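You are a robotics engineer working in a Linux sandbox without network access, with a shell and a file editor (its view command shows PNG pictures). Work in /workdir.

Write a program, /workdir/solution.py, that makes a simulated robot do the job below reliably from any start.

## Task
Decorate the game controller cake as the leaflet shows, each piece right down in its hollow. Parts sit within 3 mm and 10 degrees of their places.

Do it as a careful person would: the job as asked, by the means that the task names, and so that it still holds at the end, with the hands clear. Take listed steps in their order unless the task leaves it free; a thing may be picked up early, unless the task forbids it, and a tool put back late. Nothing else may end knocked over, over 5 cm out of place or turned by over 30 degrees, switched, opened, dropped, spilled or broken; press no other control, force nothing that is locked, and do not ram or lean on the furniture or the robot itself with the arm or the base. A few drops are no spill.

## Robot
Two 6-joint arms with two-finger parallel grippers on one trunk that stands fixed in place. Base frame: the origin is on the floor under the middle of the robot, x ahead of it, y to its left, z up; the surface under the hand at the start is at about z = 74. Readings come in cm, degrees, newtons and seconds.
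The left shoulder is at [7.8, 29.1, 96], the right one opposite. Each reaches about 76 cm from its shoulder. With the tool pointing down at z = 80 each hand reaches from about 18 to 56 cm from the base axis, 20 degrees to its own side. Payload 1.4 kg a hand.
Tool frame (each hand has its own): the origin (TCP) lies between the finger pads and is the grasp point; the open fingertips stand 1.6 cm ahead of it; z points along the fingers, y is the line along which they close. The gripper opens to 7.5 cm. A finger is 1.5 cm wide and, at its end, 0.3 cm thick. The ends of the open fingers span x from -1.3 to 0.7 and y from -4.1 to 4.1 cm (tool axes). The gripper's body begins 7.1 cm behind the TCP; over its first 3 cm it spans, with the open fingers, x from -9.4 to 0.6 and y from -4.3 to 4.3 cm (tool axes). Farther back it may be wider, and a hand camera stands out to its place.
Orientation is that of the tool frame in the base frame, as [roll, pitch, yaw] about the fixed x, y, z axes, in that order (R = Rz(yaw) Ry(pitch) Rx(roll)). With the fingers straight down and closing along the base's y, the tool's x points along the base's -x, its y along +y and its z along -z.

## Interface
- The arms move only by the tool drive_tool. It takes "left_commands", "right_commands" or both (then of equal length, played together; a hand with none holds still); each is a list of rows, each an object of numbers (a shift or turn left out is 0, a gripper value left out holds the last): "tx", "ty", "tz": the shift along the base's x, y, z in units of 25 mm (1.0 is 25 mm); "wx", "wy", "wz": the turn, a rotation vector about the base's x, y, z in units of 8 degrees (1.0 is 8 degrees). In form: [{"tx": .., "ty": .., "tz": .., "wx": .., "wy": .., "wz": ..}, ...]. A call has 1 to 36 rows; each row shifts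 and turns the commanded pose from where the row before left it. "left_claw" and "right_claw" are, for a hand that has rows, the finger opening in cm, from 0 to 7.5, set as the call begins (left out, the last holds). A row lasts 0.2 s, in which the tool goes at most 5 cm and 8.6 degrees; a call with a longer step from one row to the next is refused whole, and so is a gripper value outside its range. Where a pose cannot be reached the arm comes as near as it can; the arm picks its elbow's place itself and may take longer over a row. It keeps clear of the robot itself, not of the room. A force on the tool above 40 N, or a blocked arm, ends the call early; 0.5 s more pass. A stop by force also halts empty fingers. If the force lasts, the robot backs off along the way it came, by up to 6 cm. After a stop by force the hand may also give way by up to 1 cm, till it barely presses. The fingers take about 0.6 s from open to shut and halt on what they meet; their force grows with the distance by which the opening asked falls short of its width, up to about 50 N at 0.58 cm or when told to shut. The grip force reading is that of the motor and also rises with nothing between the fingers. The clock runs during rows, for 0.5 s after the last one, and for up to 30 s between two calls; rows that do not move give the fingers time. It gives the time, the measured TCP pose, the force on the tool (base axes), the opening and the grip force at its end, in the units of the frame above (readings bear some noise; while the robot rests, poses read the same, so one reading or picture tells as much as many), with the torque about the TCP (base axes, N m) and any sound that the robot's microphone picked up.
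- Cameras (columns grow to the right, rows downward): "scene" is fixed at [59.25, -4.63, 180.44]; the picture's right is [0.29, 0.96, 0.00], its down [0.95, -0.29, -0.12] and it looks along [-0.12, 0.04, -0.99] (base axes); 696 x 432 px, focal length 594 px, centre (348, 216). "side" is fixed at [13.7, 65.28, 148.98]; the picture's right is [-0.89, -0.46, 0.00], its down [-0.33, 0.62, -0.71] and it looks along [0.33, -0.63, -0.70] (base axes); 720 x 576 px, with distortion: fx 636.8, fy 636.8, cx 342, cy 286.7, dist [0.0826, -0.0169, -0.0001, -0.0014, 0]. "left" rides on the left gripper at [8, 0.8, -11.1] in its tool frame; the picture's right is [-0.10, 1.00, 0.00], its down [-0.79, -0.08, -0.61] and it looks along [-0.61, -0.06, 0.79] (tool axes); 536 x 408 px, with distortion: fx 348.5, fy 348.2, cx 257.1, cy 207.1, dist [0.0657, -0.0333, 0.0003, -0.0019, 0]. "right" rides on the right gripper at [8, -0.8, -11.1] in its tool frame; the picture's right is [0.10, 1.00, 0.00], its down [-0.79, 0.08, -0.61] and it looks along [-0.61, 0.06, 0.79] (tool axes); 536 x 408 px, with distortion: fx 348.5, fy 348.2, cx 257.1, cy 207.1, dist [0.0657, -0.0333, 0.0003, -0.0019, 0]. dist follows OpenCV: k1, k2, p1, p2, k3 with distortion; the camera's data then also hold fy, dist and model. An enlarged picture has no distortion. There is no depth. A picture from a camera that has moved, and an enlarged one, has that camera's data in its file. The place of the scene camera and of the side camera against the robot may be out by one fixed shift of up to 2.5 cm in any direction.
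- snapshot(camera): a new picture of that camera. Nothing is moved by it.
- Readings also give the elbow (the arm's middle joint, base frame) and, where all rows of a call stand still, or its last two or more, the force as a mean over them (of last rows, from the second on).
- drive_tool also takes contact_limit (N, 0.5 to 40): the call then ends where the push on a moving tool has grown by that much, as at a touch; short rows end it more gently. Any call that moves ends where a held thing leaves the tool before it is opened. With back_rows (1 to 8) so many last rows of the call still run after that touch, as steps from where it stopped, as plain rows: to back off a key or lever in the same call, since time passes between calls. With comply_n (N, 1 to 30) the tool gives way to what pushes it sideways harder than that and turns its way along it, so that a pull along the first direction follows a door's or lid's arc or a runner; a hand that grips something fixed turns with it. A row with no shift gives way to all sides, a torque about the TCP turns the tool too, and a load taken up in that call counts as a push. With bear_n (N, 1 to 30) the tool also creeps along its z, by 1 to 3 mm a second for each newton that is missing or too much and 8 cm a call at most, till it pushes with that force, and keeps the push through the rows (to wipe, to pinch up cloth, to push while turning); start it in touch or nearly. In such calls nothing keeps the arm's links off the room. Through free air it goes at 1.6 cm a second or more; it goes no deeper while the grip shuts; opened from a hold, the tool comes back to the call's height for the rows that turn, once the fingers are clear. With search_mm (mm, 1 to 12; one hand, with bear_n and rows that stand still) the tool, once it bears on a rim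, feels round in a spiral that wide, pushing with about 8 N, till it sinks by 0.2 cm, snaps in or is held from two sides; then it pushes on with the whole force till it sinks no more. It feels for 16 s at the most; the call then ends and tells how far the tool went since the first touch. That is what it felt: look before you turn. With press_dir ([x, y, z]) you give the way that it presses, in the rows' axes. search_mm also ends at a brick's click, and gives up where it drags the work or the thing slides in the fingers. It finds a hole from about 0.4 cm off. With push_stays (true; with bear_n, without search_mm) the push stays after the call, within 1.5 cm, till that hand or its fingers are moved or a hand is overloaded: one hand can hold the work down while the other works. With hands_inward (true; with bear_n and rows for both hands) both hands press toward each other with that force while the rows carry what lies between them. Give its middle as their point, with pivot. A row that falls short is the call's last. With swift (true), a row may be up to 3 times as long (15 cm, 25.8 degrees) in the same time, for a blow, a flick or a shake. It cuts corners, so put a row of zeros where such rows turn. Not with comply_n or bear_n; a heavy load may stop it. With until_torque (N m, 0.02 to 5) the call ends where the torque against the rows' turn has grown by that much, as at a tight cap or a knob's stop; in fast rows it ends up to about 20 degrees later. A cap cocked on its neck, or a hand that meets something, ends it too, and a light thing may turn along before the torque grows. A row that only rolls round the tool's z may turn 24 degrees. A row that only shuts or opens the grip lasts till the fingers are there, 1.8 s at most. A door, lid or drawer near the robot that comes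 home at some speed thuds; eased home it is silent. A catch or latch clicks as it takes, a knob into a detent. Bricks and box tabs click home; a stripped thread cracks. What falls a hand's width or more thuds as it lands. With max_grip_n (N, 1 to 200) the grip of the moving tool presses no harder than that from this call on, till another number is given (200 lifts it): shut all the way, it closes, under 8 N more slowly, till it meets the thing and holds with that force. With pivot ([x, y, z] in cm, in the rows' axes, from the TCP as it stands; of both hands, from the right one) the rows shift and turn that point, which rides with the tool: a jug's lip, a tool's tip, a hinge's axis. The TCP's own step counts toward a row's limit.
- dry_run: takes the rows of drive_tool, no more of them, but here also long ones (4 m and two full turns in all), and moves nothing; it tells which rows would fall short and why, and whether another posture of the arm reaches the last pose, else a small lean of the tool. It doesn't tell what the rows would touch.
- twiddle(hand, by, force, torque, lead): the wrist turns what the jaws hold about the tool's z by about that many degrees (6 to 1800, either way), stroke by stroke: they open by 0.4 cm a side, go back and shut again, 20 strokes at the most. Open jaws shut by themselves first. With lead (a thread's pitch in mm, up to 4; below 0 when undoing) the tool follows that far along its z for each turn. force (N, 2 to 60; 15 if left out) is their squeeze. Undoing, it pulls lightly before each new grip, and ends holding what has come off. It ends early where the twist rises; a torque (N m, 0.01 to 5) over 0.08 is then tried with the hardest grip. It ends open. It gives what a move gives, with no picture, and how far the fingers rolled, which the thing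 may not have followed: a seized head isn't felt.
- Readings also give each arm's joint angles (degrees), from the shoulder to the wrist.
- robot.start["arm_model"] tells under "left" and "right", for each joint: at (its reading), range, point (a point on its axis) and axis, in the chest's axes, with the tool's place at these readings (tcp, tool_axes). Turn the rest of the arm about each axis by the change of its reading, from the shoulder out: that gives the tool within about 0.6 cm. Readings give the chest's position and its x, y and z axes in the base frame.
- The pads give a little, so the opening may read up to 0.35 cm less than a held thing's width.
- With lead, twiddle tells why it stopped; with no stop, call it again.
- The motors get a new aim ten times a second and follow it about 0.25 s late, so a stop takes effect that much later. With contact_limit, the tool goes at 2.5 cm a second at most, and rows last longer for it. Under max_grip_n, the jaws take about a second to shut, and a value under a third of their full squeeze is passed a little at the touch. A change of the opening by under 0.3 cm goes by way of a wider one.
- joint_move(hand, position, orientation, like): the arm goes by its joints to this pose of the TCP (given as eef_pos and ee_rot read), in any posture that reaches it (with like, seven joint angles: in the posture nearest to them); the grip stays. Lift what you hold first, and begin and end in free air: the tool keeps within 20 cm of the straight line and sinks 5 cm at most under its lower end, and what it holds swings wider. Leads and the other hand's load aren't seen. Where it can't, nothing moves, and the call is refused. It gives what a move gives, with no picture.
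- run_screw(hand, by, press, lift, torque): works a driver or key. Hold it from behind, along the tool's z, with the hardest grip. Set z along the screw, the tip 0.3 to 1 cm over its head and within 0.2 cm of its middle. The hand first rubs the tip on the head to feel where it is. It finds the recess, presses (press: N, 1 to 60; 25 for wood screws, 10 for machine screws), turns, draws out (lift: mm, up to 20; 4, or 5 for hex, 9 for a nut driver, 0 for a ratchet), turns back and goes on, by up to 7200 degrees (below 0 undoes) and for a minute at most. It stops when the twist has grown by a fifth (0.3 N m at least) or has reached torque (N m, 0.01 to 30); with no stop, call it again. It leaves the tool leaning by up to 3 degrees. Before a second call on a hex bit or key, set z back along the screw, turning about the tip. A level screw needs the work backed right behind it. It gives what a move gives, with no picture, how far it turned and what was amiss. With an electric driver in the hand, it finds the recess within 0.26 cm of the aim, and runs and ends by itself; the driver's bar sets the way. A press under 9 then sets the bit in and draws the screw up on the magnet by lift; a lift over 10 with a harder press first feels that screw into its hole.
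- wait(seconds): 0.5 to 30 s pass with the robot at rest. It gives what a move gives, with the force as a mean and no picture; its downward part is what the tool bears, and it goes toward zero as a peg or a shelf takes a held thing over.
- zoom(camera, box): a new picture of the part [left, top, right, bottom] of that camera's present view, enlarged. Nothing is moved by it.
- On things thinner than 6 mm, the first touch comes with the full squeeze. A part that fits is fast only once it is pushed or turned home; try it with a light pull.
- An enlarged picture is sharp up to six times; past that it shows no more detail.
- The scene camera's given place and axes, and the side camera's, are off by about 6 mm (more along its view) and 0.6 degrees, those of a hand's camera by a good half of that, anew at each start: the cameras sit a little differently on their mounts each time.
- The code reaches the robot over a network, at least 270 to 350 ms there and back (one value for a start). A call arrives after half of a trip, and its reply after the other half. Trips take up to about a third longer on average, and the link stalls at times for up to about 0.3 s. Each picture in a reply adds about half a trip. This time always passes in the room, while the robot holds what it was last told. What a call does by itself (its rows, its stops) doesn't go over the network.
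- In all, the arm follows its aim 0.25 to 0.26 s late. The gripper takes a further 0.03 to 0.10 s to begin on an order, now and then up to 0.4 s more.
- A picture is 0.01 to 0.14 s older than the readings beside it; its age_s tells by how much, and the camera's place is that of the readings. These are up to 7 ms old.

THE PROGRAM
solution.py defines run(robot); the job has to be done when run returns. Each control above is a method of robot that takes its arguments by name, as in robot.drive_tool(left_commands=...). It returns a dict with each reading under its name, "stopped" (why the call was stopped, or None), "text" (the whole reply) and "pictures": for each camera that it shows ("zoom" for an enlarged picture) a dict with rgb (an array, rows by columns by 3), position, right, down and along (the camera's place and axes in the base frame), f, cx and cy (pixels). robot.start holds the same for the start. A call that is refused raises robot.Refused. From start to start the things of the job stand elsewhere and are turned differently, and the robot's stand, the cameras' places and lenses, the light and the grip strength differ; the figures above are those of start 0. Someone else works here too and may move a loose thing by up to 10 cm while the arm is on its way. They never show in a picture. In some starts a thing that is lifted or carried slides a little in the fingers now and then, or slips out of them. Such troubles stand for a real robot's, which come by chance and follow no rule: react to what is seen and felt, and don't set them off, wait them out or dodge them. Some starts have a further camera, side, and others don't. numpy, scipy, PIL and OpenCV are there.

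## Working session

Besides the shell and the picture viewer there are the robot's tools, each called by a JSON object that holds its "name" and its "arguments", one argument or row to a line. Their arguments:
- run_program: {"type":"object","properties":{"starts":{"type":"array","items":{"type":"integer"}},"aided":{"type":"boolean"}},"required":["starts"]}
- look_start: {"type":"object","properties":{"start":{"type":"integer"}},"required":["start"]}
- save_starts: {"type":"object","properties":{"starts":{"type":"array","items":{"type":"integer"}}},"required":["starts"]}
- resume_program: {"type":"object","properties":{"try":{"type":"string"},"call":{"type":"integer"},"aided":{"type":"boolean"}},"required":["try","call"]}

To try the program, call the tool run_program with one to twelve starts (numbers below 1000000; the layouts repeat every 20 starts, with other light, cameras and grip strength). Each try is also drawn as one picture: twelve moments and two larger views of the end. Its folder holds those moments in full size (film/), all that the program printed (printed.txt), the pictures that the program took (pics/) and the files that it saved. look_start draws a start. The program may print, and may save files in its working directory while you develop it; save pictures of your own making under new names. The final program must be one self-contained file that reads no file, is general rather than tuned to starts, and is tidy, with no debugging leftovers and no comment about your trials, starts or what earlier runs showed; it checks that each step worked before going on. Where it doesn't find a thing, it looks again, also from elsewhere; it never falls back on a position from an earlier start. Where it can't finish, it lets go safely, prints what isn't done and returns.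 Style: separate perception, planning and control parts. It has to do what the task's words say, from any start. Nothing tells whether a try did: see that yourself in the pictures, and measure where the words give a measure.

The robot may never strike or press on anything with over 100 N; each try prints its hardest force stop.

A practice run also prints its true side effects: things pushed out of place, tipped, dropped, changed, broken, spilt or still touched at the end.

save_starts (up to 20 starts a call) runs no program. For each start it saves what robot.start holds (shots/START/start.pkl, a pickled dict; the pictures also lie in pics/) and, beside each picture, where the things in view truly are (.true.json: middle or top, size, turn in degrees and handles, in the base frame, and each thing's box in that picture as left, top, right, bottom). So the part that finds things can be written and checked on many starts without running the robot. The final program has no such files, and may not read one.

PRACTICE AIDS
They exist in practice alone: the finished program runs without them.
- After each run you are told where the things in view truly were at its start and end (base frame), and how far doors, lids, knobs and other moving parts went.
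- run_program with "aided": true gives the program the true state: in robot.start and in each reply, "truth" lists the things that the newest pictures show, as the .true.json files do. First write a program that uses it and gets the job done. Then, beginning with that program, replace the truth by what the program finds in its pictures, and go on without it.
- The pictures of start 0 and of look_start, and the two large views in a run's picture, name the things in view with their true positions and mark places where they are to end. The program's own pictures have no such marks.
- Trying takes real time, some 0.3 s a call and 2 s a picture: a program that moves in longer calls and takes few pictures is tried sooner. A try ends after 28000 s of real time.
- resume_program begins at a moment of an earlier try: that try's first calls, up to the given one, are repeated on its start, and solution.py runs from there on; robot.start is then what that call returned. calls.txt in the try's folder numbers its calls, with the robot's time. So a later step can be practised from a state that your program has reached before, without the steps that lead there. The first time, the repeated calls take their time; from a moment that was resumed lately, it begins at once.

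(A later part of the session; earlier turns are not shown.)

```bash
cd /workdir && cat src/h_control.py src/i_job.py
```

```text
# =====================================================================================================================
# Control: driving one arm, its gripper and its camera.
# =====================================================================================================================


class Setback(Exception):
    """Something went otherwise than planned; it is worth looking again and making a new plan."""


class Arm:
    """Drives an arm by its joint angles and makes up for the friction and the slack in its joints.

    A joint stops short of its aim by a lag that depends on the way it last moved, and it rests best with the aim
    midway between the two. The lags are learnt from move to move.
    """

    LAGS = np.array([[-0.5, -1.3, -1.0, -0.9, -0.65, -0.9], [0.5, 1.7, 1.2, 1.0, 0.65, 0.95]]) * DEG  # rising, falling
    PLAY = np.array([0.17, 0.1, 0.1, 0.1, 0.1, 0.13]) * DEG
    GRIP_FORCE = 18

    def __init__(self, robot, side):
        self.robot, self.side, self.other, self.busy = robot, side, None, False
        self.body = Body(side, robot.start)
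        self.kinematics = self.body.kinematics
        self.lens = robot.start["pictures"][side]
        self.read = self.aim = self.kinematics.solve(read_pose(robot.start, side))
        self.slack, self.lags = np.zeros(6), self.LAGS.copy()
        self.opening = robot.start[side + "_gripper_width"]
        self.piece = self.hold = self.width = None  # what it holds, its pose in the tool's frame, and its width
        self.home = self.stance(18, 5, 24, 5, 5)

    def stance(self, out, bearing, height, lean, heading):
        """Angles for a tool pose given about the arm's base: bearing and heading count outward, height from the table."""
        bearing, heading = np.sign(self.kinematics.base[1]) * np.array([bearing, heading]) * DEG
        position = self.kinematics.base * [1, 1, 0] + [out * np.cos(bearing), out * np.sin(bearing), TABLE_LEVEL + height]
        return self.kinematics.solve(pose(about(2, heading) @ about(1, -lean * DEG) @ Kinematics.DOWN, position))

    @property
    def angles(self):
        return self.read - self.slack * self.body.slack()

    @property
    def tool(self):
        return self.body.tool(self.angles)

    def load_points(self):
        return carry(self.hold, self.piece.shape.points) if self.piece else np.zeros((0, 3))

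    def parts(self, tool=None):
        """Convex parts of the arm, for leaving it out of the other camera's pictures."""
        tool, joints = self.tool if tool is None else tool, self.kinematics.joints(self.angles)
        ball = rounded_box(np.full(3, 2 * LINK_RADIUS), LINK_RADIUS)
        return ([carry(tool, part) for part in gripper_parts(self.opening) + [CAMERA_BOX]]
                + [np.r_[ball + start, ball + end] for start, end in zip(joints, joints[1:])])

    def note(self, read):
        self.slack = np.clip(self.slack + (read - self.read) / self.PLAY, -1, 1)
        self.read = read

    def drive(self, aims, **options):
        """Sends joint aims, a row for each."""
        for first in range(0, len(aims), 36):
            tools = self.kinematics.forward([self.aim, *aims[first:first + 36]])
            steps = [difference(to, start) / np.repeat([2.5, 8 * DEG], 3) for start, to in zip(tools, tools[1:])]
            rows = [dict(zip(("tx", "ty", "tz", "wx", "wy", "wz"), step.tolist())) for step in steps]
            reply = self.robot.drive_tool(**{self.side + "_commands": rows}, **options)
            self.note(self.kinematics.solve(read_pose(reply, self.side)))
            self.opening = reply[self.side + "_gripper_width"]
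            self.aim = self.read if reply["stopped"] else aims[first:first + 36][-1]
            if self.piece and self.opening < self.width - 0.7:
                self.piece.pose, self.piece.sure = self.tool @ self.hold, False
                self.piece = None
                raise Setback("the piece slipped out of the fingers")
            if reply["stopped"]:
                raise Setback(f"the {self.side} arm was stopped: {reply['stopped']}")

    def rows_to(self, start, goal, step):
        """Aims from one aim to another, so that the tool goes about `step` cm and twice as many degrees a row."""
        move = difference(*self.kinematics.forward([goal, start]))
        size = max(np.linalg.norm(move[:3]), np.linalg.norm(move[3:]) / DEG / 2, np.abs(goal - start).max() / DEG / 2)
        return list(np.linspace(start, goal, int(size / step) + 2)[1:])

    def follow(self, corners, step=3.0, pause=1, learn=0.4):
        """Moves the joints straight from corner to corner, with so many rows of rest at each."""
        aims, at, joints = [self.aim], self.angles, np.arange(6)
        ways = np.zeros(6)
        for corner in corners:
            moving = np.abs(corner - at) > 0.005 * DEG
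            turned = moving & (np.sign(corner - at) != ways)
            ways = np.where(moving, np.sign(corner - at), ways)
            lags = np.where(ways == 0, self.lags.mean(0), self.lags[(ways < 0).astype(int), joints])
            if turned.any():
                aims += self.rows_to(aims[-1], at - np.where(turned, 0.8 * lags + 0.2 * self.lags.mean(0), lags), 3.0)
            aims += self.rows_to(aims[-1], corner - lags, step) + [corner - lags] * pause
            at = corner
        start = self.angles
        self.drive(aims[1:] + [aims[-1]] * (2 - pause) + self.rows_to(aims[-1], at - self.lags.mean(0), 3.0))
        sure = (ways != 0) & (np.abs(self.angles - start) > 0.03 * DEG)
        self.lags[(ways < 0).astype(int)[sure], joints[sure]] += learn * np.clip(self.angles - at, -DEG, DEG)[sure]

    def slide(self, tool, step=1.2, learn=0.4):
        """Moves the tool on a straight line."""
        move = difference(tool, self.tool)
        parts = np.linspace(0, 1, int(np.linalg.norm(move[:3]) / 1.5) + 2)[1:]
        corners = self.body.angles(np.array([nudged(self.tool, part * move) for part in parts]))
        if not np.isfinite(corners).all():
            raise Setback("the place is out of reach")
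        self.follow(corners, step, 0, learn)

    def trim(self, tool, tolerance=0.05):
        """Brings the tool closer to a pose nearby, using only those joints whose moving is worth its own error."""
        units = np.repeat([tolerance, 1.2 * DEG], 3)
        for _ in range(3):
            now = self.tool
            miss = difference(tool, now) / units
            slopes = np.array([difference(self.body.tool(self.angles + 1e-3 * way), now) for way in np.eye(6)]).T / 1e-3 / units[:, None]
            options = [(miss @ miss - 1, np.zeros(6))]
            for used in itertools.product((0, 1), repeat=6):
                step = np.linalg.lstsq(np.r_[slopes * used, np.eye(6) / (3 * DEG)], np.r_[miss, np.zeros(6)], rcond=None)[0] * used
                options.append((np.sum((slopes @ step - miss) ** 2) + np.sum((slopes * used * 0.06 * DEG) ** 2), step))
            step = min(options, key=lambda option: option[0])[1]
            if not step.any():
                break
            self.follow([self.angles + step], 1.0, 0, 0.6)

    def spread(self, opening):
        """Sets the fingers so far apart."""
        self.piece = None
        self.drive([self.aim] * 3, **{self.side + "_claw": float(opening)})

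    def shut(self):
        self.drive([self.aim] * 6, **{self.side + "_claw": 0.0}, max_grip_n=self.GRIP_FORCE)

    def look(self, point=None, span=None, pixel=None, zoom=1.0):
        """A view that is enlarged about a pixel, or about a point so that it is `span` cm high there."""
        size, focal = np.array(self.lens["rgb"].shape[1::-1]), self.lens["f"]
        if point is not None:
            inner = carry(inverse(self.tool @ self.body.mount), [point])[0]
            pixel = inner[:2] / inner[2] * focal + [self.lens["cx"], self.lens["cy"]]
            zoom = np.clip(size[1] * inner[2] / focal / span, 1, 6)
        half = size / 2 / zoom
        middle = np.clip(size / 2 if pixel is None else pixel, half, size - half)
        picture = self.robot.zoom(camera=self.side, box=np.r_[middle - half, middle + half].tolist())["pictures"]["zoom"]
        self.note(self.kinematics.solve(camera_pose(picture) @ inverse(self.body.given_mount)))
        return View(picture, self.body, np.r_[self.read, self.slack], self.opening, self.other.parts())

# =====================================================================================================================
# The job: looking round, then picking, regrasping and setting in piece by piece, with a check after each step.
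# =====================================================================================================================

# Poses of each hand for the first look round: distance and bearing from its base, height, lean and heading.
SURVEY = ((25, 8, 25, 5, 8), (33, 4, 29, 15, 4), (37, -32, 28, 15, -15), (29, -42, 25, 5, -15))


def looking_down(elevation, unlike=None, angle=50):
    """Cost of a view: it should be near, look down by this many degrees, and differ by an angle from a direction."""
    def cost(rays, distances):
        differing = 0 if unlike is None else (over(angle_between(rays, unlike) / DEG, angle) / 15) ** 2
        return ((np.arcsin(-rays[:, 2]) / DEG - elevation) / 10) ** 2 + distances / 6 + differing
    return cost


def looking_along(direction, distance):
    def cost(rays, distances):
        return (angle_between(rays, direction) / (12 * DEG)) ** 2 + ((distances - distance) / 6) ** 2
    return cost


class Lookout:
    """Moves the arms about and keeps the scene up to date with their cameras."""

    def __init__(self, robot):
        self.arms = left, right = Arm(robot, "left"), Arm(robot, "right")
        left.other, right.other = right, left
        self.scene = None

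    def rise(self, arm, planner):
        path = planner.ascent(arm, arm.angles)
        if len(path) > 1:
            arm.follow(path[:0:-3][::-1], 1.2, 0)

    def travel(self, arm, goals, planner):
        """Takes the arm to the first of the goals that it can get to, parking the other arm if that is in the way."""
        self.rise(arm, planner)
        for parked in (False, True):
            for goal in goals:
                corners = planner.route(arm, goal)
                if corners:
                    return arm.follow(corners)
            if parked or arm.other.piece:
                break
            self.park(arm.other)
        raise Setback(f"there is no clear way for the {arm.side} arm")

    def park(self, arm):
        planner = Planner(self.scene, arm.piece)
        self.rise(arm, planner)
        arm.follow(planner.route(arm, arm.home) or [raised(arm.angles, 10), arm.home])

    def face(self, arm, planner, target, radius, cost):
        """Brings the arm's camera to a good place for seeing the target."""
        if arm.opening < 7 and not arm.piece:
            self.rise(arm, planner)
            arm.spread(OPEN)
        others = arm.other.angles if arm.other.busy else arm.other.home
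        goals = planner.viewpoints(arm, target, radius, cost, others)
        if not arm.other.busy and len(goals) and gap_between(balls(arm.body, goals[0]), balls(arm.other.body, arm.other.angles)) < 12:
            self.park(arm.other)
        if not len(goals) or np.abs(goals[0] - arm.angles).max() > 2 * DEG:
            self.travel(arm, goals[:6], planner)

    def nearer_first(self, point):
        return sorted(self.arms, key=lambda arm: np.linalg.norm(point - arm.kinematics.base))

    def survey(self):
        """Looks over the table with both hands, and calibrates them on the cake. Returns the views."""
        views = []
        for arm in self.arms:
            arm.spread(OPEN)
            arm.follow([arm.home])
        for arm in self.arms:
            mounted = False
            for stance in SURVEY:
                arm.follow([arm.stance(*stance)])
                views.append(arm.look())
                if not mounted:
                    arm.body.tint = views[-1].wood_tint()
                    mounted = arm.body.fit_mount(arm.look(pixel=(257, 190), zoom=1.8)) > 0.5
            arm.follow([arm.home])
        cake = self.calibrate(views, None)
        self.scene = Scene(cake, views)
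        planner = Planner(self.scene)
        for arm in self.arms:
            toward = unit((cake[:3, 3] - arm.kinematics.base) * [1, 1, 0])
            for heading, elevation in ((-30, 60), (0, 30), (30, 50)):
                direction = about(2, heading * DEG) @ toward - np.tan(elevation * DEG) * EZ
                self.face(arm, planner, cake[:3, 3], 3, looking_along(direction, 30))
                views.append(arm.look(cake[:3, 3], 27))
            self.park(arm)
        self.scene = Scene(self.calibrate(views, cake), views)
        return views

    def calibrate(self, views, cake):
        """Finds the cake in the views, near the given pose if there is one, and calibrates the arms. Returns its pose."""
        bodies = [arm.body for arm in self.arms]
        for _ in range(3 if cake is None else 2):
            for view in views:
                view.update()
            found = [find_cake(view, TABLE_LEVEL + CAKE_HEIGHT, view.covered) if cake is None else
                     fit_cake(view, cake, view.covered, firmness(1, 1.5 * DEG), 2) for view in views]
            found = [(view, fit, information) for view, (fit, information) in zip(views, found) if fit.support > 0.55 and fit.seen > 60]
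            if not found:
                raise Setback("the cake is not to be seen")
            best = max((fit for _, fit, _ in found), key=lambda fit: fit.support ** 2 * fit.seen)
            cake = calibrate(bodies, [(view, inverse(view.pose) @ fit.place, information) for view, fit, information in found],
                             best.place if cake is None else cake)
        for view in views:
            view.update()
        return cake

    def examine(self, piece):
        """Takes a steep and a low look at where a piece is thought to be. Tells whether it is there."""
        scene, shape, near = self.scene, piece.shape, piece.pose[:3, 3]
        piece.sure, arm = False, self.nearer_first(near)[0]
        planner, views, pixels = Planner(scene, piece), [], []
        for elevation in (60, 25):
            unlike = views[0].rays(pixels[0]) if views else None
            self.face(arm, planner, near, shape.radius, looking_down(elevation, unlike))
            views.append(arm.look(near, 2 * shape.radius + 6))
            pixels.append(scene.pick_out(views[-1], piece.name, near, 2 + shape.radius))
            if pixels[0] is None:
                return False
            if pixels[-1] is not None:
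                near = meeting_point(views, pixels, near)
        fit = locate(scene, piece, views, near, 1 + abs(shape.parts[0][:, 2].mean()))
        piece.pose, piece.sure = fit.place, fit.support > 0.55
        return piece.sure

    def take_stock(self, views):
        """Finds the pieces that the views show, and looks at each closely."""
        scene, wanted = self.scene, [hollow.piece for hollow in HOLLOWS]
        likely = {name: scene.candidates(views, name)[:wanted.count(name) + 2] for name in PIECES}
        for name, found in likely.items():
            scene.pieces += [Thing(name, *PIECES[name], pose(position=place)) for place, _ in found[:max(1, wanted.count(name))]]
        for piece in sorted(scene.pieces, key=lambda piece: -piece.pose[1, 3]):
            if piece.name in wanted and not self.examine(piece):
                scene.pieces.remove(piece)

    def search(self, name, near):
        """Looks round for a piece, starting near a place and going on to whatever hasn't been seen yet."""
        scene, tried = self.scene, []
        distances = np.linalg.norm(PLAN - near[:2], axis=-1)
        reach = np.min([np.linalg.norm(PLAN - arm.kinematics.base[:2], axis=-1) for arm in self.arms], 0)
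        unseen = np.float32(scene.open & (reach < 68) & (PLAN[..., 0] > 22)) * (0.1 + np.exp(-(distances / 12) ** 2))
        for number in range(12):
            ground = scene.ground()
            index = np.unravel_index(np.argmax(blurred(unseen, 3 / CELL) * scene.open), unseen.shape)
            target, planner = np.r_[PLAN[index], ground[index] + 1], Planner(scene)
            arm = self.nearer_first(target)[int(number % 3 == 2)]
            try:
                self.face(arm, planner, target, 1, looking_along(-EZ, 40))
            except Setback:
                continue
            view = arm.look()
            for place, _ in sorted(scene.spot(view, name), key=lambda spot: -spot[1])[:3]:
                if all(np.linalg.norm(place - other) > 2 for other in tried[-6:]):
                    tried.append(place)
                    piece = Thing(name, *PIECES[name], pose(position=place))
                    if self.examine(piece):
                        scene.pieces.append(piece)
                        return piece
            points = at_level(ground)
            hidden = view.covered | (view.mask([carry(scene.cake, CAKE_BODY)], 0.5))
            shown = view.shows(view.project(points), view.covered) & (view.shows(view.project(points), hidden) | (ground > scene.cake[2, 3] - 1))
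            unseen *= np.where(grown(shown, -1.5), 0.03, 1) * np.where(np.linalg.norm(PLAN - target[:2], axis=-1) < 3, 0.3, 1)
        raise Setback(f"no {name} is to be found")


class Decorator(Lookout):
    """Takes the pieces to their hollows."""

    def __init__(self, robot):
        super().__init__(robot)
        self.filled = {}  # hollow: piece

    def spare(self, hollow):
        """A piece for the hollow, seen closely."""
        scene, seat = self.scene, (self.scene.cake @ hollow.seat())[:3, 3]
        loose = [piece for piece in scene.pieces if piece.name == hollow.piece and piece not in self.filled.values()]
        loose.sort(key=lambda piece: (piece.sure, np.linalg.norm(piece.pose[:3, 3] - seat)))
        if loose and (loose[0].sure or self.examine(loose[0])):
            return loose[0]
        if loose:
            scene.pieces.remove(loose[0])
        return self.search(hollow.piece, loose[0].pose[:3, 3] if loose else seat)

    def approach(self, arm, angles, planner):
        """Takes the arm to where it can come straight down to these angles."""
        self.travel(arm, planner.ascent(arm, angles)[-1:], planner)

    def pick(self, handling):
        """Picks up the piece. Returns the arm that holds it."""
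        scene, piece, choice = self.scene, handling.piece, handling.choose_grasp()
        if not choice:
            piece.sure = False
            raise Setback(f"there is no way to grasp the {piece.name}")
        arm, angles, width = choice
        self.rise(arm, handling)
        arm.spread(min(width + 2 * PICK_GAP, OPEN))
        self.approach(arm, angles, handling)
        piece.sure, middle = False, piece.pose[:3, 3]
        view = arm.look(middle, 2 * piece.shape.radius + 4)
        sight = Sight(view, scene.hidden(view, middle, scene.ground()[cells(middle)], piece))
        fit = refit(piece, piece.pose, [sight], firmness([0.4, 0.4, 0.08], np.array([1, 1, 3]) * DEG), 1.0, EZ)
        move = difference(fit.place, piece.pose)
        if fit.support < 0.5 or np.linalg.norm(move[:3]) > 0.9 or np.linalg.norm(move[3:]) > 10 * DEG:
            raise Setback(f"the {piece.name} is no longer where it was")
        tool = shifted(arm.body.tool(angles), move[:3]) if piece.shape.round else fit.place @ inverse(piece.pose) @ arm.body.tool(angles)
        piece.pose = fit.place
        arm.slide(shifted(tool, 0.5 * (arm.tool[2, 3] - tool[2, 3]) * EZ))
        arm.slide(tool)
        arm.trim(tool, 0.07)
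        hold = gripped(piece.shape, inverse(arm.tool) @ piece.pose)
        arm.shut()
        if not width - 0.5 < arm.opening < width + 0.3:
            arm.spread(min(width + 2 * PICK_GAP, OPEN))
            raise Setback(f"the fingers missed the {piece.name}")
        arm.piece, arm.hold, arm.width = piece, hold, width
        self.rise(arm, handling)
        self.check_hold(arm)
        return arm

    def check_hold(self, arm):
        """Looks how the piece sits in the fingers."""
        start = arm.tool @ arm.hold
        view = arm.look(start[:3, 3], 2 * arm.piece.shape.radius + 2.5)
        firm = firmness([0.25, 0.08, 0.25], np.array([1.5, 5, 1.5]) * DEG, view.tool[:3, :3])
        fit = refit(arm.piece, view.tool @ arm.hold, [Sight(view, view.covered)], firm, 1.0, view.tool[:3, 1])
        if fit.support > 0.4:
            arm.hold = inverse(view.tool) @ fit.place

    def put_down(self, arm, handling, angles, place):
        """Leaves the held piece on the table, to be grasped anew."""
        piece = arm.piece
        self.approach(arm, angles, handling)
        self.check_hold(arm)
        tool = place @ inverse(arm.hold)
        arm.slide(shifted(tool, 1.5 * EZ))
        arm.slide(shifted(tool, -0.1 * EZ), 0.5, 0)
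        piece.pose = pose(nearest_rest(piece.shape, place[:3, :3])[0], place[:3, 3])
        arm.spread(min(arm.width + 2 * PICK_GAP, OPEN))
        self.rise(arm, handling)

    def watch(self, arm, target, span, guess, reach, hidden=()):
        """A view of a place on the cake that is set right by the cake's rims, and the cake's pose as the arm has it."""
        view = arm.look(target, span)
        anchored, fit = anchor(view, self.scene, guess, view.mask(hidden, 0.3), reach)
        if anchored is None:
            raise Setback("the cake's hollows are not where they were")
        return anchored, fit.place

    def measure(self, arm, hollow, cakes, reach):
        """Sees with both cameras where the held piece is over the cake. Returns the cake's pose as the arm should take it."""
        scene, piece, watcher = self.scene, arm.piece, arm.other
        target = carry(scene.cake, [(*hollow.place, 0.5)])[0]
        load = [carry(arm.tool @ arm.hold, part) for part in piece.shape.parts]
        own, cakes[arm] = self.watch(arm, target, 11, cakes[arm], reach, load)
        other, cakes[watcher] = self.watch(watcher, target, 11, cakes[watcher], reach, load)
        placed = [part for other_piece in self.filled.values() for part in other_piece.parts()]
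        start = own.tool @ arm.hold
        sights = [Sight(own, own.gripper | scene.hidden(own, start[:3, 3], scene.cake[2, 3], piece), 0.01, 0.3),
                  Sight(other, other.gripper | other.mask(arm.parts(own.tool), 0.2), 0.01, 0.3)]
        firm = firmness(0.4, np.array([1.5, 4, 1.5]) * DEG, own.tool[:3, :3])
        fit = refit(piece, start, sights, firm, 1.0, own.tool[:3, 1])
        if min(fit.supports) < 0.35:
            raise Setback(f"the {piece.name} doesn't show clearly in the fingers")
        arm.hold = inverse(own.tool) @ shifted(fit.place, fit.drifts[0])
        return arm.tool @ arm.hold @ inverse(fit.place) @ scene.cake

    def insert(self, arm, handling, angles, place):
        """Sets the held piece into its hollow while the other hand's camera watches, and lets go of it."""
        scene, hollow, piece = self.scene, handling.hollow, arm.piece
        seat = pose((inverse(scene.cake) @ place)[:3, :3], hollow.seat()[:3, 3])
        target = carry(scene.cake, [(*hollow.place, 0.4)])[0]
        self.approach(arm, angles, handling)
        own_ray = target - (arm.body.tool(angles) @ arm.body.mount)[:3, 3]
        self.face(arm.other, handling, target, 0.8, looking_down(32, own_ray, 75))
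        cakes = {each: scene.cake for each in self.arms}
        cake = self.measure(arm, hollow, cakes, 1.0)

        def tool_at(height):
            return shifted(cake @ seat, (hollow.depth + height) * EZ) @ inverse(arm.hold)

        for attempt in range(4):
            arm.slide(tool_at(1.0))
            arm.slide(tool_at(0.45))
            for _ in range(3):
                cake = self.measure(arm, hollow, cakes, 0.25)
                miss = difference(tool_at(0.3), arm.tool)
                arm.trim(tool_at(0.3))
                if np.linalg.norm(miss[:2]) < 0.15:
                    break
            down = tool_at(-hollow.depth - 0.1)
            tips = carry(down, gripper_points(arm.opening, 4))[:, 2].min() - cake[2, 3]
            down = shifted(down, over(tips, 0) * EZ)
            arm.slide(down, 0.25, 0)
            if difference(tool_at(0), arm.tool)[2] > 0.35:
                break
        else:
            raise Setback(f"the {piece.name} won't go into its hollow")
        piece.pose = scene.cake @ seat
        arm.spread(arm.width + 2 * RELEASE_GAP)
        arm.slide(shifted(arm.tool, 1.5 * EZ), 0.5)
        self.rise(arm, handling)
        self.verify(hollow, piece, [self.watch(each, target, 11, cakes[each], 0.5, piece.parts())[0] for each in (arm, arm.other)])

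    def verify(self, hollow, piece, views):
        """Takes the hollow as filled if the views show the piece right down in it."""
        scene = self.scene
        level, middle = scene.cake[2, 3], piece.pose[:3, 3]
        sights = [Sight(view, scene.hidden(view, middle, level, piece), 0.01, 0.3, level + 0.15) for view in views]
        fit = fit_thing(piece, piece.pose, sights, firmness(0.3, 4 * DEG), 0.3)
        miss = difference(fit.place, piece.pose)
        if fit.support < 0.5 or np.linalg.norm(miss[:3]) > 0.25 or angle_between(fit.place[:3, 2], piece.pose[:3, 2]) > 8 * DEG:
            raise Setback(f"the {piece.name} doesn't sit right")
        piece.sure, self.filled[hollow] = True, piece

    def fill(self, hollow):
        for _ in range(10):
            try:
                handling = Handling(self.scene, self.arms, self.spare(hollow), hollow)
                arm = self.pick(handling)
                arm.busy = True
                destination = handling.choose_destination(arm)
                if not destination:
                    raise Setback("there is nowhere to put the piece")
                angles, place, final = destination
                (self.insert if final else self.put_down)(arm, handling, angles, place)
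                if final:
                    return True
            except Setback as setback:
                print(f"{hollow.piece}: {setback}")
                if any(arm.piece for arm in self.arms):
                    return False
            finally:
                for arm in self.arms:
                    arm.busy = False
        return False


def run(robot):
    job = Decorator(robot)
    job.take_stock(job.survey())
    for hollow in HOLLOWS:
        if not job.fill(hollow):
            break
    for arm in job.arms:
        job.park(arm)
```

```bash
cd /workdir && cat src/c_vision.py src/d_calibration.py
```

```text
# =====================================================================================================================
# Perception, first part: pictures, colours, and fitting shapes to edges.
# =====================================================================================================================

# Mean and spread of log(red / green), log(blue / green) and log(brightness), all relative to the table's wood.
COLOURS = {
    "wood": ((0.0, 0.0, 0.0), (0.05, 0.07, 0.35)),
    "tan": ((0.05, -0.22, -0.25), (0.06, 0.08, 0.4)),
    "purple": ((0.06, 0.87, -0.15), (0.07, 0.14, 0.45)),
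    "teal": ((-0.42, 0.39, -0.1), (0.07, 0.08, 0.4)),
    "blue": ((-0.65, 0.72, -0.5), (0.1, 0.1, 0.4)),
    "white": ((-0.13, 0.26, 0.1), (0.06, 0.08, 0.3)),
    "black": ((-0.16, 0.36, -1.1), (0.07, 0.09, 0.3)),
    "brown": ((0.13, 0.14, -0.85), (0.1, 0.08, 0.3)),
    "pink": ((0.42, 0.53, -0.1), (0.12, 0.1, 0.4)),
    "red": ((1.0, 0.32, -0.6), (0.17, 0.14, 0.4)),
    "orange": ((0.52, -0.62, -0.4), (0.13, 0.22, 0.4)),
    "yellow": ((0.01, -0.85, -0.2), (0.1, 0.22, 0.4)),
    "green": ((-0.72, -0.38, -0.6), (0.16, 0.2, 0.4)),
}
WOOD_TINT = np.array([0.18, -0.39])


def sampled(image, pixels):
    """The image at fractional pixels, given as an array of rows by columns by two."""
    pixels = np.clip(pixels, -1e3, 1e4).astype(np.float32)
    return cv2.remap(image, pixels[..., 0], pixels[..., 1], cv2.INTER_LINEAR, borderMode=cv2.BORDER_REPLICATE)


def blurred(image, sigma):
    return cv2.GaussianBlur(image.astype(np.float32), (0, 0), sigma)


def disc(radius):
    return cv2.getStructuringElement(cv2.MORPH_ELLIPSE, (2 * int(round(radius)) + 1,) * 2)


def fill(canvas, corners, value=1):
    cv2.fillPoly(canvas, [np.int32(np.clip(corners, -5e3, 5e3) * 8)], value, shift=3)


def hull(points):
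    """Indices of the corners of the convex hull of 2-d points, counterclockwise with y up."""
    return cv2.convexHull(np.float32(points), returnPoints=False)[:, 0]


class View:
    """A picture without distortion, with the place of its camera and what the own gripper covers of it."""

    def __init__(self, picture, body, posture, opening, other_arm=()):
        self.image = picture["rgb"].astype(np.float32)
        self.focal, self.centre = picture["f"], np.array([picture["cx"], picture["cy"]]) - 0.5
        self.size = np.array(self.image.shape[1::-1])
        self.body, self.posture, self.opening, self.other_arm = body, posture, opening, other_arm
        self.update()

    def update(self):
        """Takes up what is now known of the arm and its camera."""
        self.tool = self.body.tool(self.posture)
        self.pose = self.tool @ self.body.mount
        self.gripper = self.mask([carry(self.tool, part) for part in gripper_parts(self.opening)[:-1]], 0.06)
        self.covered = self.gripper | self.mask(self.other_arm, 0.15)
        self.tint = self.body.tint
        self.__dict__.pop("features", None)
        self.__dict__.pop("shares", None)

    def anchored(self, seen, true):
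        """The same view with its camera moved so that a thing which it shows at one pose stands at the other."""
        view = copy.copy(self)
        view.pose, view.tool = true @ inverse(seen) @ self.pose, true @ inverse(seen) @ self.tool
        return view

    def project(self, points):
        inner = (points - self.pose[:3, 3]) @ self.pose[:3, :3]
        return inner[..., :2] / np.maximum(inner[..., 2:], 0.5) * self.focal + self.centre

    def rays(self, pixels):
        flat = (np.asarray(pixels) - self.centre) / self.focal
        return unit(np.concatenate([flat, np.ones_like(flat[..., :1])], -1) @ self.pose[:3, :3].T)

    def on_level(self, pixels, height):
        rays = self.rays(pixels)
        return self.pose[:3, 3] + rays * (height - self.pose[2, 3]) / np.minimum(rays[..., 2:], -0.02)

    def scale(self, point):
        """Pixels to the cm at a point."""
        return self.focal / np.maximum((point - self.pose[:3, 3]) @ self.pose[:3, 2], 3)

    def shows(self, pixels, hidden):
        inside = np.all((pixels >= 1) & (pixels <= self.size - 2), -1)
        whole = np.clip(np.rint(pixels), 0, self.size - 1).astype(int)
        return inside & ~hidden[whole[..., 1], whole[..., 0]]

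    def mask(self, parts, margin=0.0):
        canvas = np.zeros(self.size[::-1], np.uint8)
        for part in parts:
            if np.all((part - self.pose[:3, 3]) @ self.pose[:3, 2] < 1):
                continue
            pixels = self.project(part)
            corners = np.clip(pixels[hull(pixels)], -5e3, 5e3)
            fill(canvas, corners)
            width = int(2 * margin * self.scale(part.mean(0)))
            if width:
                cv2.polylines(canvas, [np.int32(corners)], True, 1, min(width, 200))
        return canvas > 0

    @cached_property
    def features(self):
        smooth = blurred(self.image, 1.0) + 6
        light = smooth.mean(-1)
        usual = np.percentile(light[~self.gripper | self.gripper.all()], 60)
        logs = np.log(smooth)
        return np.stack([logs[..., 0] - logs[..., 1] - self.tint[0], logs[..., 2] - logs[..., 1] - self.tint[1],
                         np.log(light / usual)], -1).astype(np.float32)

    @cached_property
    def shares(self):
        """For each colour, how likely each pixel is to have it."""
        odds = {}
        for name, (mean, spread) in COLOURS.items():
            distance = (((self.features - np.float32(mean)) / np.float32(spread)) ** 2).sum(-1)
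            odds[name] = (1 + distance / 6) ** -4.5 / np.float32(np.prod(spread) ** 0.5)
        total = sum(odds.values())
        return {name: odd / total for name, odd in odds.items()}

    def share(self, names):
        return sum(self.shares[name] for name in names.split())

    def wood_tint(self):
        return self.tint + np.median(self.features[(self.shares["wood"] > 0.5) & ~self.gripper, :2], 0)


@dataclass
class Edges:
    """Points of a model, in its own frame, and where along their normals a picture shows them."""

    view: View
    points: np.ndarray
    pixels: np.ndarray
    normals: np.ndarray
    found: np.ndarray  # between 0 and 1

    def misses(self, place):
        return np.sum((self.view.project(carry(place, self.points)) - self.pixels) * self.normals, 1)

    def slopes(self, place):
        """How each miss changes with a nudge of the place."""
        view, points = self.view, carry(place, self.points)
        inner = (points - view.pose[:3, 3]) @ view.pose[:3, :3]
        depth = -np.sum(self.normals * inner[:, :2], 1) / inner[:, 2]
        push = view.focal / inner[:, 2:] * np.c_[self.normals, depth] @ view.pose[:3, :3].T
        return np.c_[push, np.cross(points - place[:3, 3], push)]

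    def support(self, place, tolerance=1.5):
        return self.found * np.exp(-0.5 * (self.misses(place) / tolerance) ** 2)


def firmness(shift, turning, axes=np.eye(3)):
    """Information matrix of a pose that is known to these spreads along and about the given axes."""
    both = np.kron(np.eye(2), axes)
    return both @ np.diag(1 / np.r_[shift * np.ones(3), turning * np.ones(3)] ** 2) @ both.T


def settle(place, edges, tolerance, prior, firm, drifts, drift_firms):
    """Robust least squares: the place that fits the edges and the prior, where each view may be shifted a little.

    Returns the place and the views' shifts.
    """
    for _ in range(3):
        normal = block_diag(firm, *drift_firms)
        pull = normal @ np.r_[difference(place, prior), np.ravel(drifts)]
        for index, (edge, drift) in enumerate(zip(edges, drifts)):
            misses, slopes = edge.misses(shifted(place, drift)), edge.slopes(shifted(place, drift))
            weights = edge.found / (1 + (misses / tolerance) ** 2) ** 2 / tolerance ** 2 / 3
            rows = np.zeros((len(misses), len(pull)))
            rows[:, :6], rows[:, 6 + 3 * index:9 + 3 * index] = slopes, slopes[:, :3]
            normal += rows.T @ (rows * weights[:, None])
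            pull += rows.T @ (weights * misses)
        step = -np.linalg.solve(normal, pull)
        place, drifts = nudged(place, step[:6]), drifts + step[6:].reshape(-1, 3)
    return place, drifts


def along_border(corners, pixels, spacing):
    """Evenly spaced points on a closed polygon, and its normals there in the picture, which point out of it."""
    sides = np.roll(pixels, -1, 0) - pixels
    lengths = np.linalg.norm(sides, axis=1)
    ends = np.cumsum(lengths)
    at = np.linspace(0, ends[-1], int(np.clip(ends[-1] / spacing, 16, 160)), endpoint=False)
    side = np.minimum(np.searchsorted(ends, at, "right"), len(ends) - 1)
    part = 1 - (ends[side] - at) / np.maximum(lengths[side], 1e-9)
    sense = np.sign(np.sum(pixels[:, 0] * sides[:, 1] - pixels[:, 1] * sides[:, 0]))
    points = corners[side] + part[:, None] * (np.roll(corners, -1, 0) - corners)[side]
    return points, sense * unit(sides[side, ::-1] * [1, -1])


def best_peaks(strength, score, offsets):
    """In each row, the offset of the peak of `strength` that scores best, to a part of a pixel, and that score."""
    peaks = (strength[:, 1:-1] >= strength[:, :-2]) & (strength[:, 1:-1] > strength[:, 2:])
    scores = score[:, 1:-1] * peaks
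    rows, best = np.arange(len(score)), scores.argmax(1) + 1
    before, at, after = (strength[rows, best + k] for k in (-1, 0, 1))
    part = np.clip(0.5 * (before - after) / np.minimum(before - 2 * at + after, -1e-6), -0.5, 0.5)
    return offsets[best] + part, scores.max(1)


def best_shift(image, pixels, normals, reach):
    """The shift in the picture that lays a border on the steepest outward fall of the image."""
    step = max(1.0, reach / 12)
    smooth = blurred(image, 0.8 * step)
    shifts = np.stack(np.meshgrid(*[np.arange(-reach, reach + 0.1, step)] * 2), -1).reshape(-1, 1, 2)
    across = (step + 1) * normals
    fall = (sampled(smooth, pixels + shifts - across) - sampled(smooth, pixels + shifts + across)).sum(1)
    return shifts[np.argmax(fall * (1 - 0.1 * np.sum(shifts[:, 0] ** 2, 1) / reach ** 2)), 0]


def slid(view, place, shift):
    """The place moved across the view so that its picture shifts by so many pixels."""
    return shifted(place, view.pose[:3, :2] @ shift / view.scale(place[:3, 3]))


def silhouette(view, shape, place):
    """Points of the shape on its outline in the view, their normals in the picture, and the part of each."""
    polygons = []
    for part in shape.parts:
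        pixels = view.project(carry(place, part))
        corners = hull(pixels)
        polygons.append((part[corners], pixels[corners]))
    found = []
    for index, (corners, pixels) in enumerate(polygons):
        points, normals = along_border(corners, pixels, 3)
        keep = np.ones(len(points), bool)
        for _, other in polygons[:index] + polygons[index + 1:]:
            outward = unit((np.roll(other, -1, 0) - other)[:, ::-1] * [1, -1])
            keep &= (view.project(carry(place, points)) @ outward.T - np.sum(other * outward, 1)).max(1) > 1
        found.append((points[keep], normals[keep], np.full(keep.sum(), index)))
    return [np.concatenate(column) for column in zip(*found)]


@dataclass
class Sight:
    """A view of a thing: what is hidden in it, how far its camera may be off, and the level that it is sunk to."""

    view: View
    hidden: np.ndarray
    doubt: float = 0.001
    depth_doubt: float = 0.0
    floor: float = -np.inf

    def firmness(self, point):
        along = self.depth_doubt * unit(point - self.view.pose[:3, 3])
        return np.linalg.inv(self.doubt ** 2 * np.eye(3) + np.outer(along, along))


def outline_edges(sight, thing, place, reach):
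    """Edges near the thing's outline that have its colour on the inside and another on the outside."""
    view, hidden = sight.view, sight.hidden
    points, normals, parts = silhouette(view, thing.shape, place)
    pixels = view.project(carry(place, points))
    keep = view.shows(pixels, hidden) & view.shows(pixels + 3 * normals, hidden) & (carry(place, points)[:, 2] > sight.floor)
    if not keep.any():
        return Edges(view, points[keep], pixels[keep], normals[keep], np.zeros(0))
    points, normals, parts, pixels = points[keep], normals[keep], parts[keep], pixels[keep]
    offsets = np.arange(-int(reach) - 6, int(reach) + 7.0)
    grid = pixels[:, None] + offsets[:, None] * normals[:, None]
    colour = sampled(view.image, grid)
    strength = np.linalg.norm(ndimage.gaussian_filter1d(colour, 1.2, 1, order=1), axis=2)
    own = np.array([sampled(view.share(names), grid) for names in thing.colours])[parts, np.arange(len(parts))]
    own = ndimage.uniform_filter1d(own, 3, 1)
    contrast = strength / (strength + 0.02 * colour.mean(-1) + 0.3)
    score = contrast * (0.15 + np.roll(own, 3, 1)) * (1.1 - np.roll(own, -4, 1))
    score *= view.shows(grid, hidden) * (np.abs(offsets) <= reach) * (1 - 0.4 * (offsets / reach) ** 2)
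    offset, best = best_peaks(strength, score, offsets)
    return Edges(view, points, pixels + offset[:, None] * normals, normals, np.clip((best - 0.08) / 0.3, 0, 1))


@dataclass
class Fit:
    place: np.ndarray
    support: float  # the part of the visible outline that lies on edges
    seen: int  # points of the outline that are visible
    drifts: np.ndarray = None  # for each sight, how far from the place it shows the thing
    supports: list = None  # for each sight


def fit_thing(thing, start, sights, firm, reach=0.4, prior=None):
    """Moves a thing from `start` till its outline lies on the edges in all the sights."""
    place, drifts = start, np.zeros((len(sights), 3))
    scales = [sight.view.scale(start[:3, 3]) for sight in sights]
    for part in (1, 1, 0.5, 0.25, 0.12, 0):
        reaches = [max(3.0, part * reach * scale) for scale in scales]
        edges = [outline_edges(sight, thing, shifted(place, drift), pixels)
                 for sight, drift, pixels in zip(sights, drifts, reaches)]
        place, drifts = settle(place, edges, max(reaches) / 2.5, start if prior is None else prior, firm, drifts,
                               [sight.firmness(start[:3, 3]) for sight in sights])
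    supports = [edge.support(shifted(place, drift)) for edge, drift in zip(edges, drifts)]
    seen = sum(map(len, supports))
    return Fit(place, sum(map(np.sum, supports)) / (seen + 5), seen, drifts, [row.sum() / (len(row) + 5) for row in supports])


def rim_samples(view, cake, hidden):
    """Visible points on the rims of the hollows, and their normals in the picture."""
    borders = [along_border(rim, view.project(carry(cake, rim)), 2.5) for rim in map(Hollow.rim_points, HOLLOWS)]
    points, normals = (np.concatenate(column) for column in zip(*borders))
    pixels = view.project(carry(cake, points))
    keep = view.shows(pixels, hidden) & view.shows(pixels + 3 * normals, hidden) & view.shows(pixels - 3 * normals, hidden)
    return points[keep], pixels[keep], normals[keep]


def rim_edges(view, cake, hidden, reach):
    """Edges near the rims at which the blue rises to that of the icing."""
    points, pixels, normals = rim_samples(view, cake, hidden)
    if not len(points):
        return Edges(view, points, pixels, normals, np.zeros(0))
    offsets = np.arange(-int(reach) - 5, int(reach) + 6.0)
    grid = pixels[:, None] + offsets[:, None] * normals[:, None]
    blue = sampled(view.image, grid)[..., 2]
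    rise = ndimage.gaussian_filter1d(blue, 1.0, 1, order=1)
    icing = np.percentile(blue[:, -3], 70)
    bright = np.clip(4 * np.roll(blue, -4, 1) / icing - 2.4, 0, 1) * np.roll(sampled(view.shares["purple"], grid), -4, 1)
    score = np.maximum(rise, 0) / (np.abs(rise) + 0.02 * icing) * bright
    score *= view.shows(grid, hidden) * (np.abs(offsets) <= reach) * (1 - 0.3 * (offsets / reach) ** 2)
    offset, best = best_peaks(rise, score, offsets)
    return Edges(view, points, pixels + offset[:, None] * normals, normals, np.clip((best - 0.2) / 0.3, 0, 1))


def icing_share(view):
    """How likely each pixel is to show the cake's lit top."""
    blue, purple = blurred(view.image[..., 2], 0.7), view.shares["purple"]
    if (purple > 0.5).sum() < 50:
        return 0 * purple
    return purple * np.clip(4 * blue / np.percentile(blue[purple > 0.5], 70) - 2.4, 0, 1)


def fit_cake(view, start, hidden, firm, reach):
    """Fits the rims of the hollows, which are expected within `reach` cm of their places at `start`.

    Returns the fit and the information matrix that the edges give it.
    """
    points, pixels, normals = rim_samples(view, start, hidden)
    if len(points) < 12:
        return Fit(start, 0.0, 0), np.zeros((6, 6))
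    scale = view.scale(carry(start, points).mean(0))
    cake = slid(view, start, best_shift(-icing_share(view), pixels, normals, reach * scale))
    for part in (1, 1, 0.6, 0.35, 0.2, 0):
        pixels = max(2.5, part * min(reach / 2, 0.8) * scale)
        edges = rim_edges(view, cake, hidden, pixels)
        cake, _ = settle(cake, [edges], pixels / 2.5, start, firm, np.zeros((1, 3)), [1e6 * np.eye(3)])
    support, slopes = edges.support(cake, 1.0), edges.slopes(cake)
    return Fit(cake, support.sum() / (len(support) + 5), len(support)), slopes.T @ (slopes * support[:, None]) / 3

# =====================================================================================================================
# Perception, second part: where the cake is, and where the hands and their cameras truly are.
# =====================================================================================================================


def camera_pose(picture):
    left, _, right = np.linalg.svd(np.c_[picture["right"], picture["down"], picture["along"]])
    return pose(left @ right, picture["position"])


def read_pose(readings, side):
    rotation = Rotation.from_euler("xyz", readings[side + "_ee_rot"], degrees=True)
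    return pose(rotation.as_matrix(), readings[side + "_eef_pos"])


class Body:
    """What is known of one arm and its camera beyond their readings.

    A posture is the six angles as read, followed by the side (-1 to 1) to which each joint's slack is taken up.
    The errors are six joint offsets, the slack of swing and roll, the sag of the three pitch joints, a shift of the
    arm's base, and a shift and turn of the tool.
    """

    SPREAD = np.r_[[2.5 * DEG] * 6, [0.1 * DEG] * 2, [0.4 * DEG] * 3, [0.3] * 3, [0.1] * 3, [0.3 * DEG] * 3]
    USUAL = np.r_[[0] * 6, 0.17 * DEG, 0.13 * DEG, [0] * 12]

    def __init__(self, side, start):
        self.kinematics = Kinematics(start["arm_model"][side], np.array(start["chest position"]))
        self.given_mount = inverse(read_pose(start, side)) @ camera_pose(start["pictures"][side])
        self.mount, self.tint, self.errors = self.given_mount, WOOD_TINT, self.USUAL

    @staticmethod
    def offsets(angles, errors):
        levers = np.sin(np.cumsum(angles[..., 1:4], -1))
        sag = errors[8:11] * (np.cumsum(levers[..., ::-1], -1)[..., ::-1] - [1.8, 1.4, 0.5])
        return errors[:6] + np.concatenate([0 * sag[..., :1], sag, 0 * sag[..., :2]], -1)

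    def slack(self, errors=None):
        errors = self.errors if errors is None else errors
        return np.r_[errors[6], 0, 0, 0, 0, errors[7]]

    def tool(self, posture, errors=None):
        """The tool's true pose at a posture, or at bare angles."""
        errors = self.errors if errors is None else errors
        angles = posture[..., :6] + self.offsets(posture[..., :6], errors)
        if posture.shape[-1] > 6:
            angles = angles - posture[..., 6:] * self.slack(errors)
        return shifted(self.kinematics.forward(angles), errors[11:14]) @ pose(turn(errors[17:]), errors[14:17])

    def angles(self, tool):
        """The angles at which the tool truly has this pose."""
        errors = self.errors
        angles = self.kinematics.solve(shifted(tool @ inverse(pose(turn(errors[17:]), errors[14:17])), -errors[11:14]))
        return angles - self.offsets(angles - self.offsets(angles - errors[:6], errors), errors)

    def fit_mount(self, view):
        """Finds the camera's place on the gripper from the outline of the open fingers. Returns the support."""
        fingers = Thing("fingers", Shape(finger_parts(view.opening)[:4]), ("black brown white",) * 4)
        hidden = view.mask([carry(view.tool, part) for part in gripper_parts(view.opening)[4:-1]], 0.6)
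        firm = firmness(0.5, 0.3 * DEG)
        starts = [shifted(view.tool, view.pose[:3, 1:3] @ way) for way in itertools.product((-0.5, 0, 0.5), repeat=2)]
        fit = max((fit_thing(fingers, start, [Sight(view, hidden)], firm, 0.4, view.tool) for start in starts),
                  key=lambda fit: fit.support)
        if fit.support > 0.5:
            self.mount = inverse(fit.place) @ view.pose
        return fit.support


def find_cake(view, level, hidden):
    """Searches a whole view for the cake, whose top is at about this level. Returns its fit and information."""
    cell, corner = 0.4, np.array([10, -70])
    plan = corner + cell * np.stack(np.meshgrid(np.arange(200), np.arange(350)), -1)
    pixels = view.project(np.dstack([plan, np.full(plan.shape[:2], level)]))
    icing = np.float32((sampled(icing_share(view), pixels) - 0.4) * view.shows(pixels, hidden))
    matches = []
    for rotation in yaws(60):
        top = np.zeros((101, 101), np.uint8)
        fill(top, (CAKE_TOP @ rotation.T)[:, :2] / cell + 50)
        pattern = np.float32(1.5 * top - 0.5 * cv2.dilate(top, disc(4)))
        for hollow in HOLLOWS:
            fill(pattern, (hollow.rim_points() @ rotation.T)[:, :2] / cell + 50, -4)
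        scores = cv2.filter2D(icing, -1, pattern, borderType=cv2.BORDER_CONSTANT)
        matches.append((scores.max(), pose(rotation, np.r_[plan.reshape(-1, 2)[scores.argmax()], level])))
    matches.sort(key=lambda match: -match[0])
    starts = [shifted(place, way * (place[:3, 3] - view.pose[:3, 3])) for _, place in matches[:4] for way in (-0.06, 0, 0.06)]
    return max((fit_cake(view, start, hidden, firmness(3, 4 * DEG), 2) for start in starts),
               key=lambda found: found[0].support ** 2 * found[0].seen)


def calibrate(bodies, sightings, cake):
    """Adjusts the errors of the arms, and the cake's level pose, to all sightings of the cake. Returns that pose.

    A sighting is a view, the cake's pose in its camera's frame, and the information matrix of that in outer axes.
    """
    floor = np.linalg.inv(firmness(0.07, 0.12 * DEG))
    groups = []
    for body in bodies:
        own = [sighting for sighting in sightings if sighting[0].body is body]
        spreads = [np.linalg.inv(information + firmness(5, 10 * DEG)) + floor for _, _, information in own]
        groups.append((np.array([view.posture for view, _, _ in own]), np.array([seen for _, seen, _ in own]),
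                       np.array([np.linalg.inv(np.linalg.cholesky(spread)) for spread in spreads])))

    def unpack(values):
        errors = Body.USUAL + values[4:].reshape(len(bodies), -1) * Body.SPREAD
        return pose(about(2, np.arctan2(cake[1, 0], cake[0, 0]) + values[3] * DEG), cake[:3, 3] + values[:3]), errors

    def residuals(values):
        place, errors = unpack(values)
        rows = [values[4:], values[:4] / 50]
        for body, own_errors, (postures, seen, whitening) in zip(bodies, errors, groups):
            if len(postures):
                places = body.tool(postures, own_errors) @ body.mount @ seen
                misses = np.c_[places[:, :3, 3] - place[:3, 3], turn_vector(places[:, :3, :3] @ place[:3, :3].T)]
                rows.append((whitening @ misses[..., None]).ravel())
        return np.concatenate(rows)

    values = least_squares(residuals, np.zeros(4 + len(bodies) * len(Body.SPREAD)), loss="soft_l1", f_scale=2).x
    place, errors = unpack(values)
    for body, own_errors in zip(bodies, errors):
        body.errors = own_errors
    return place
```

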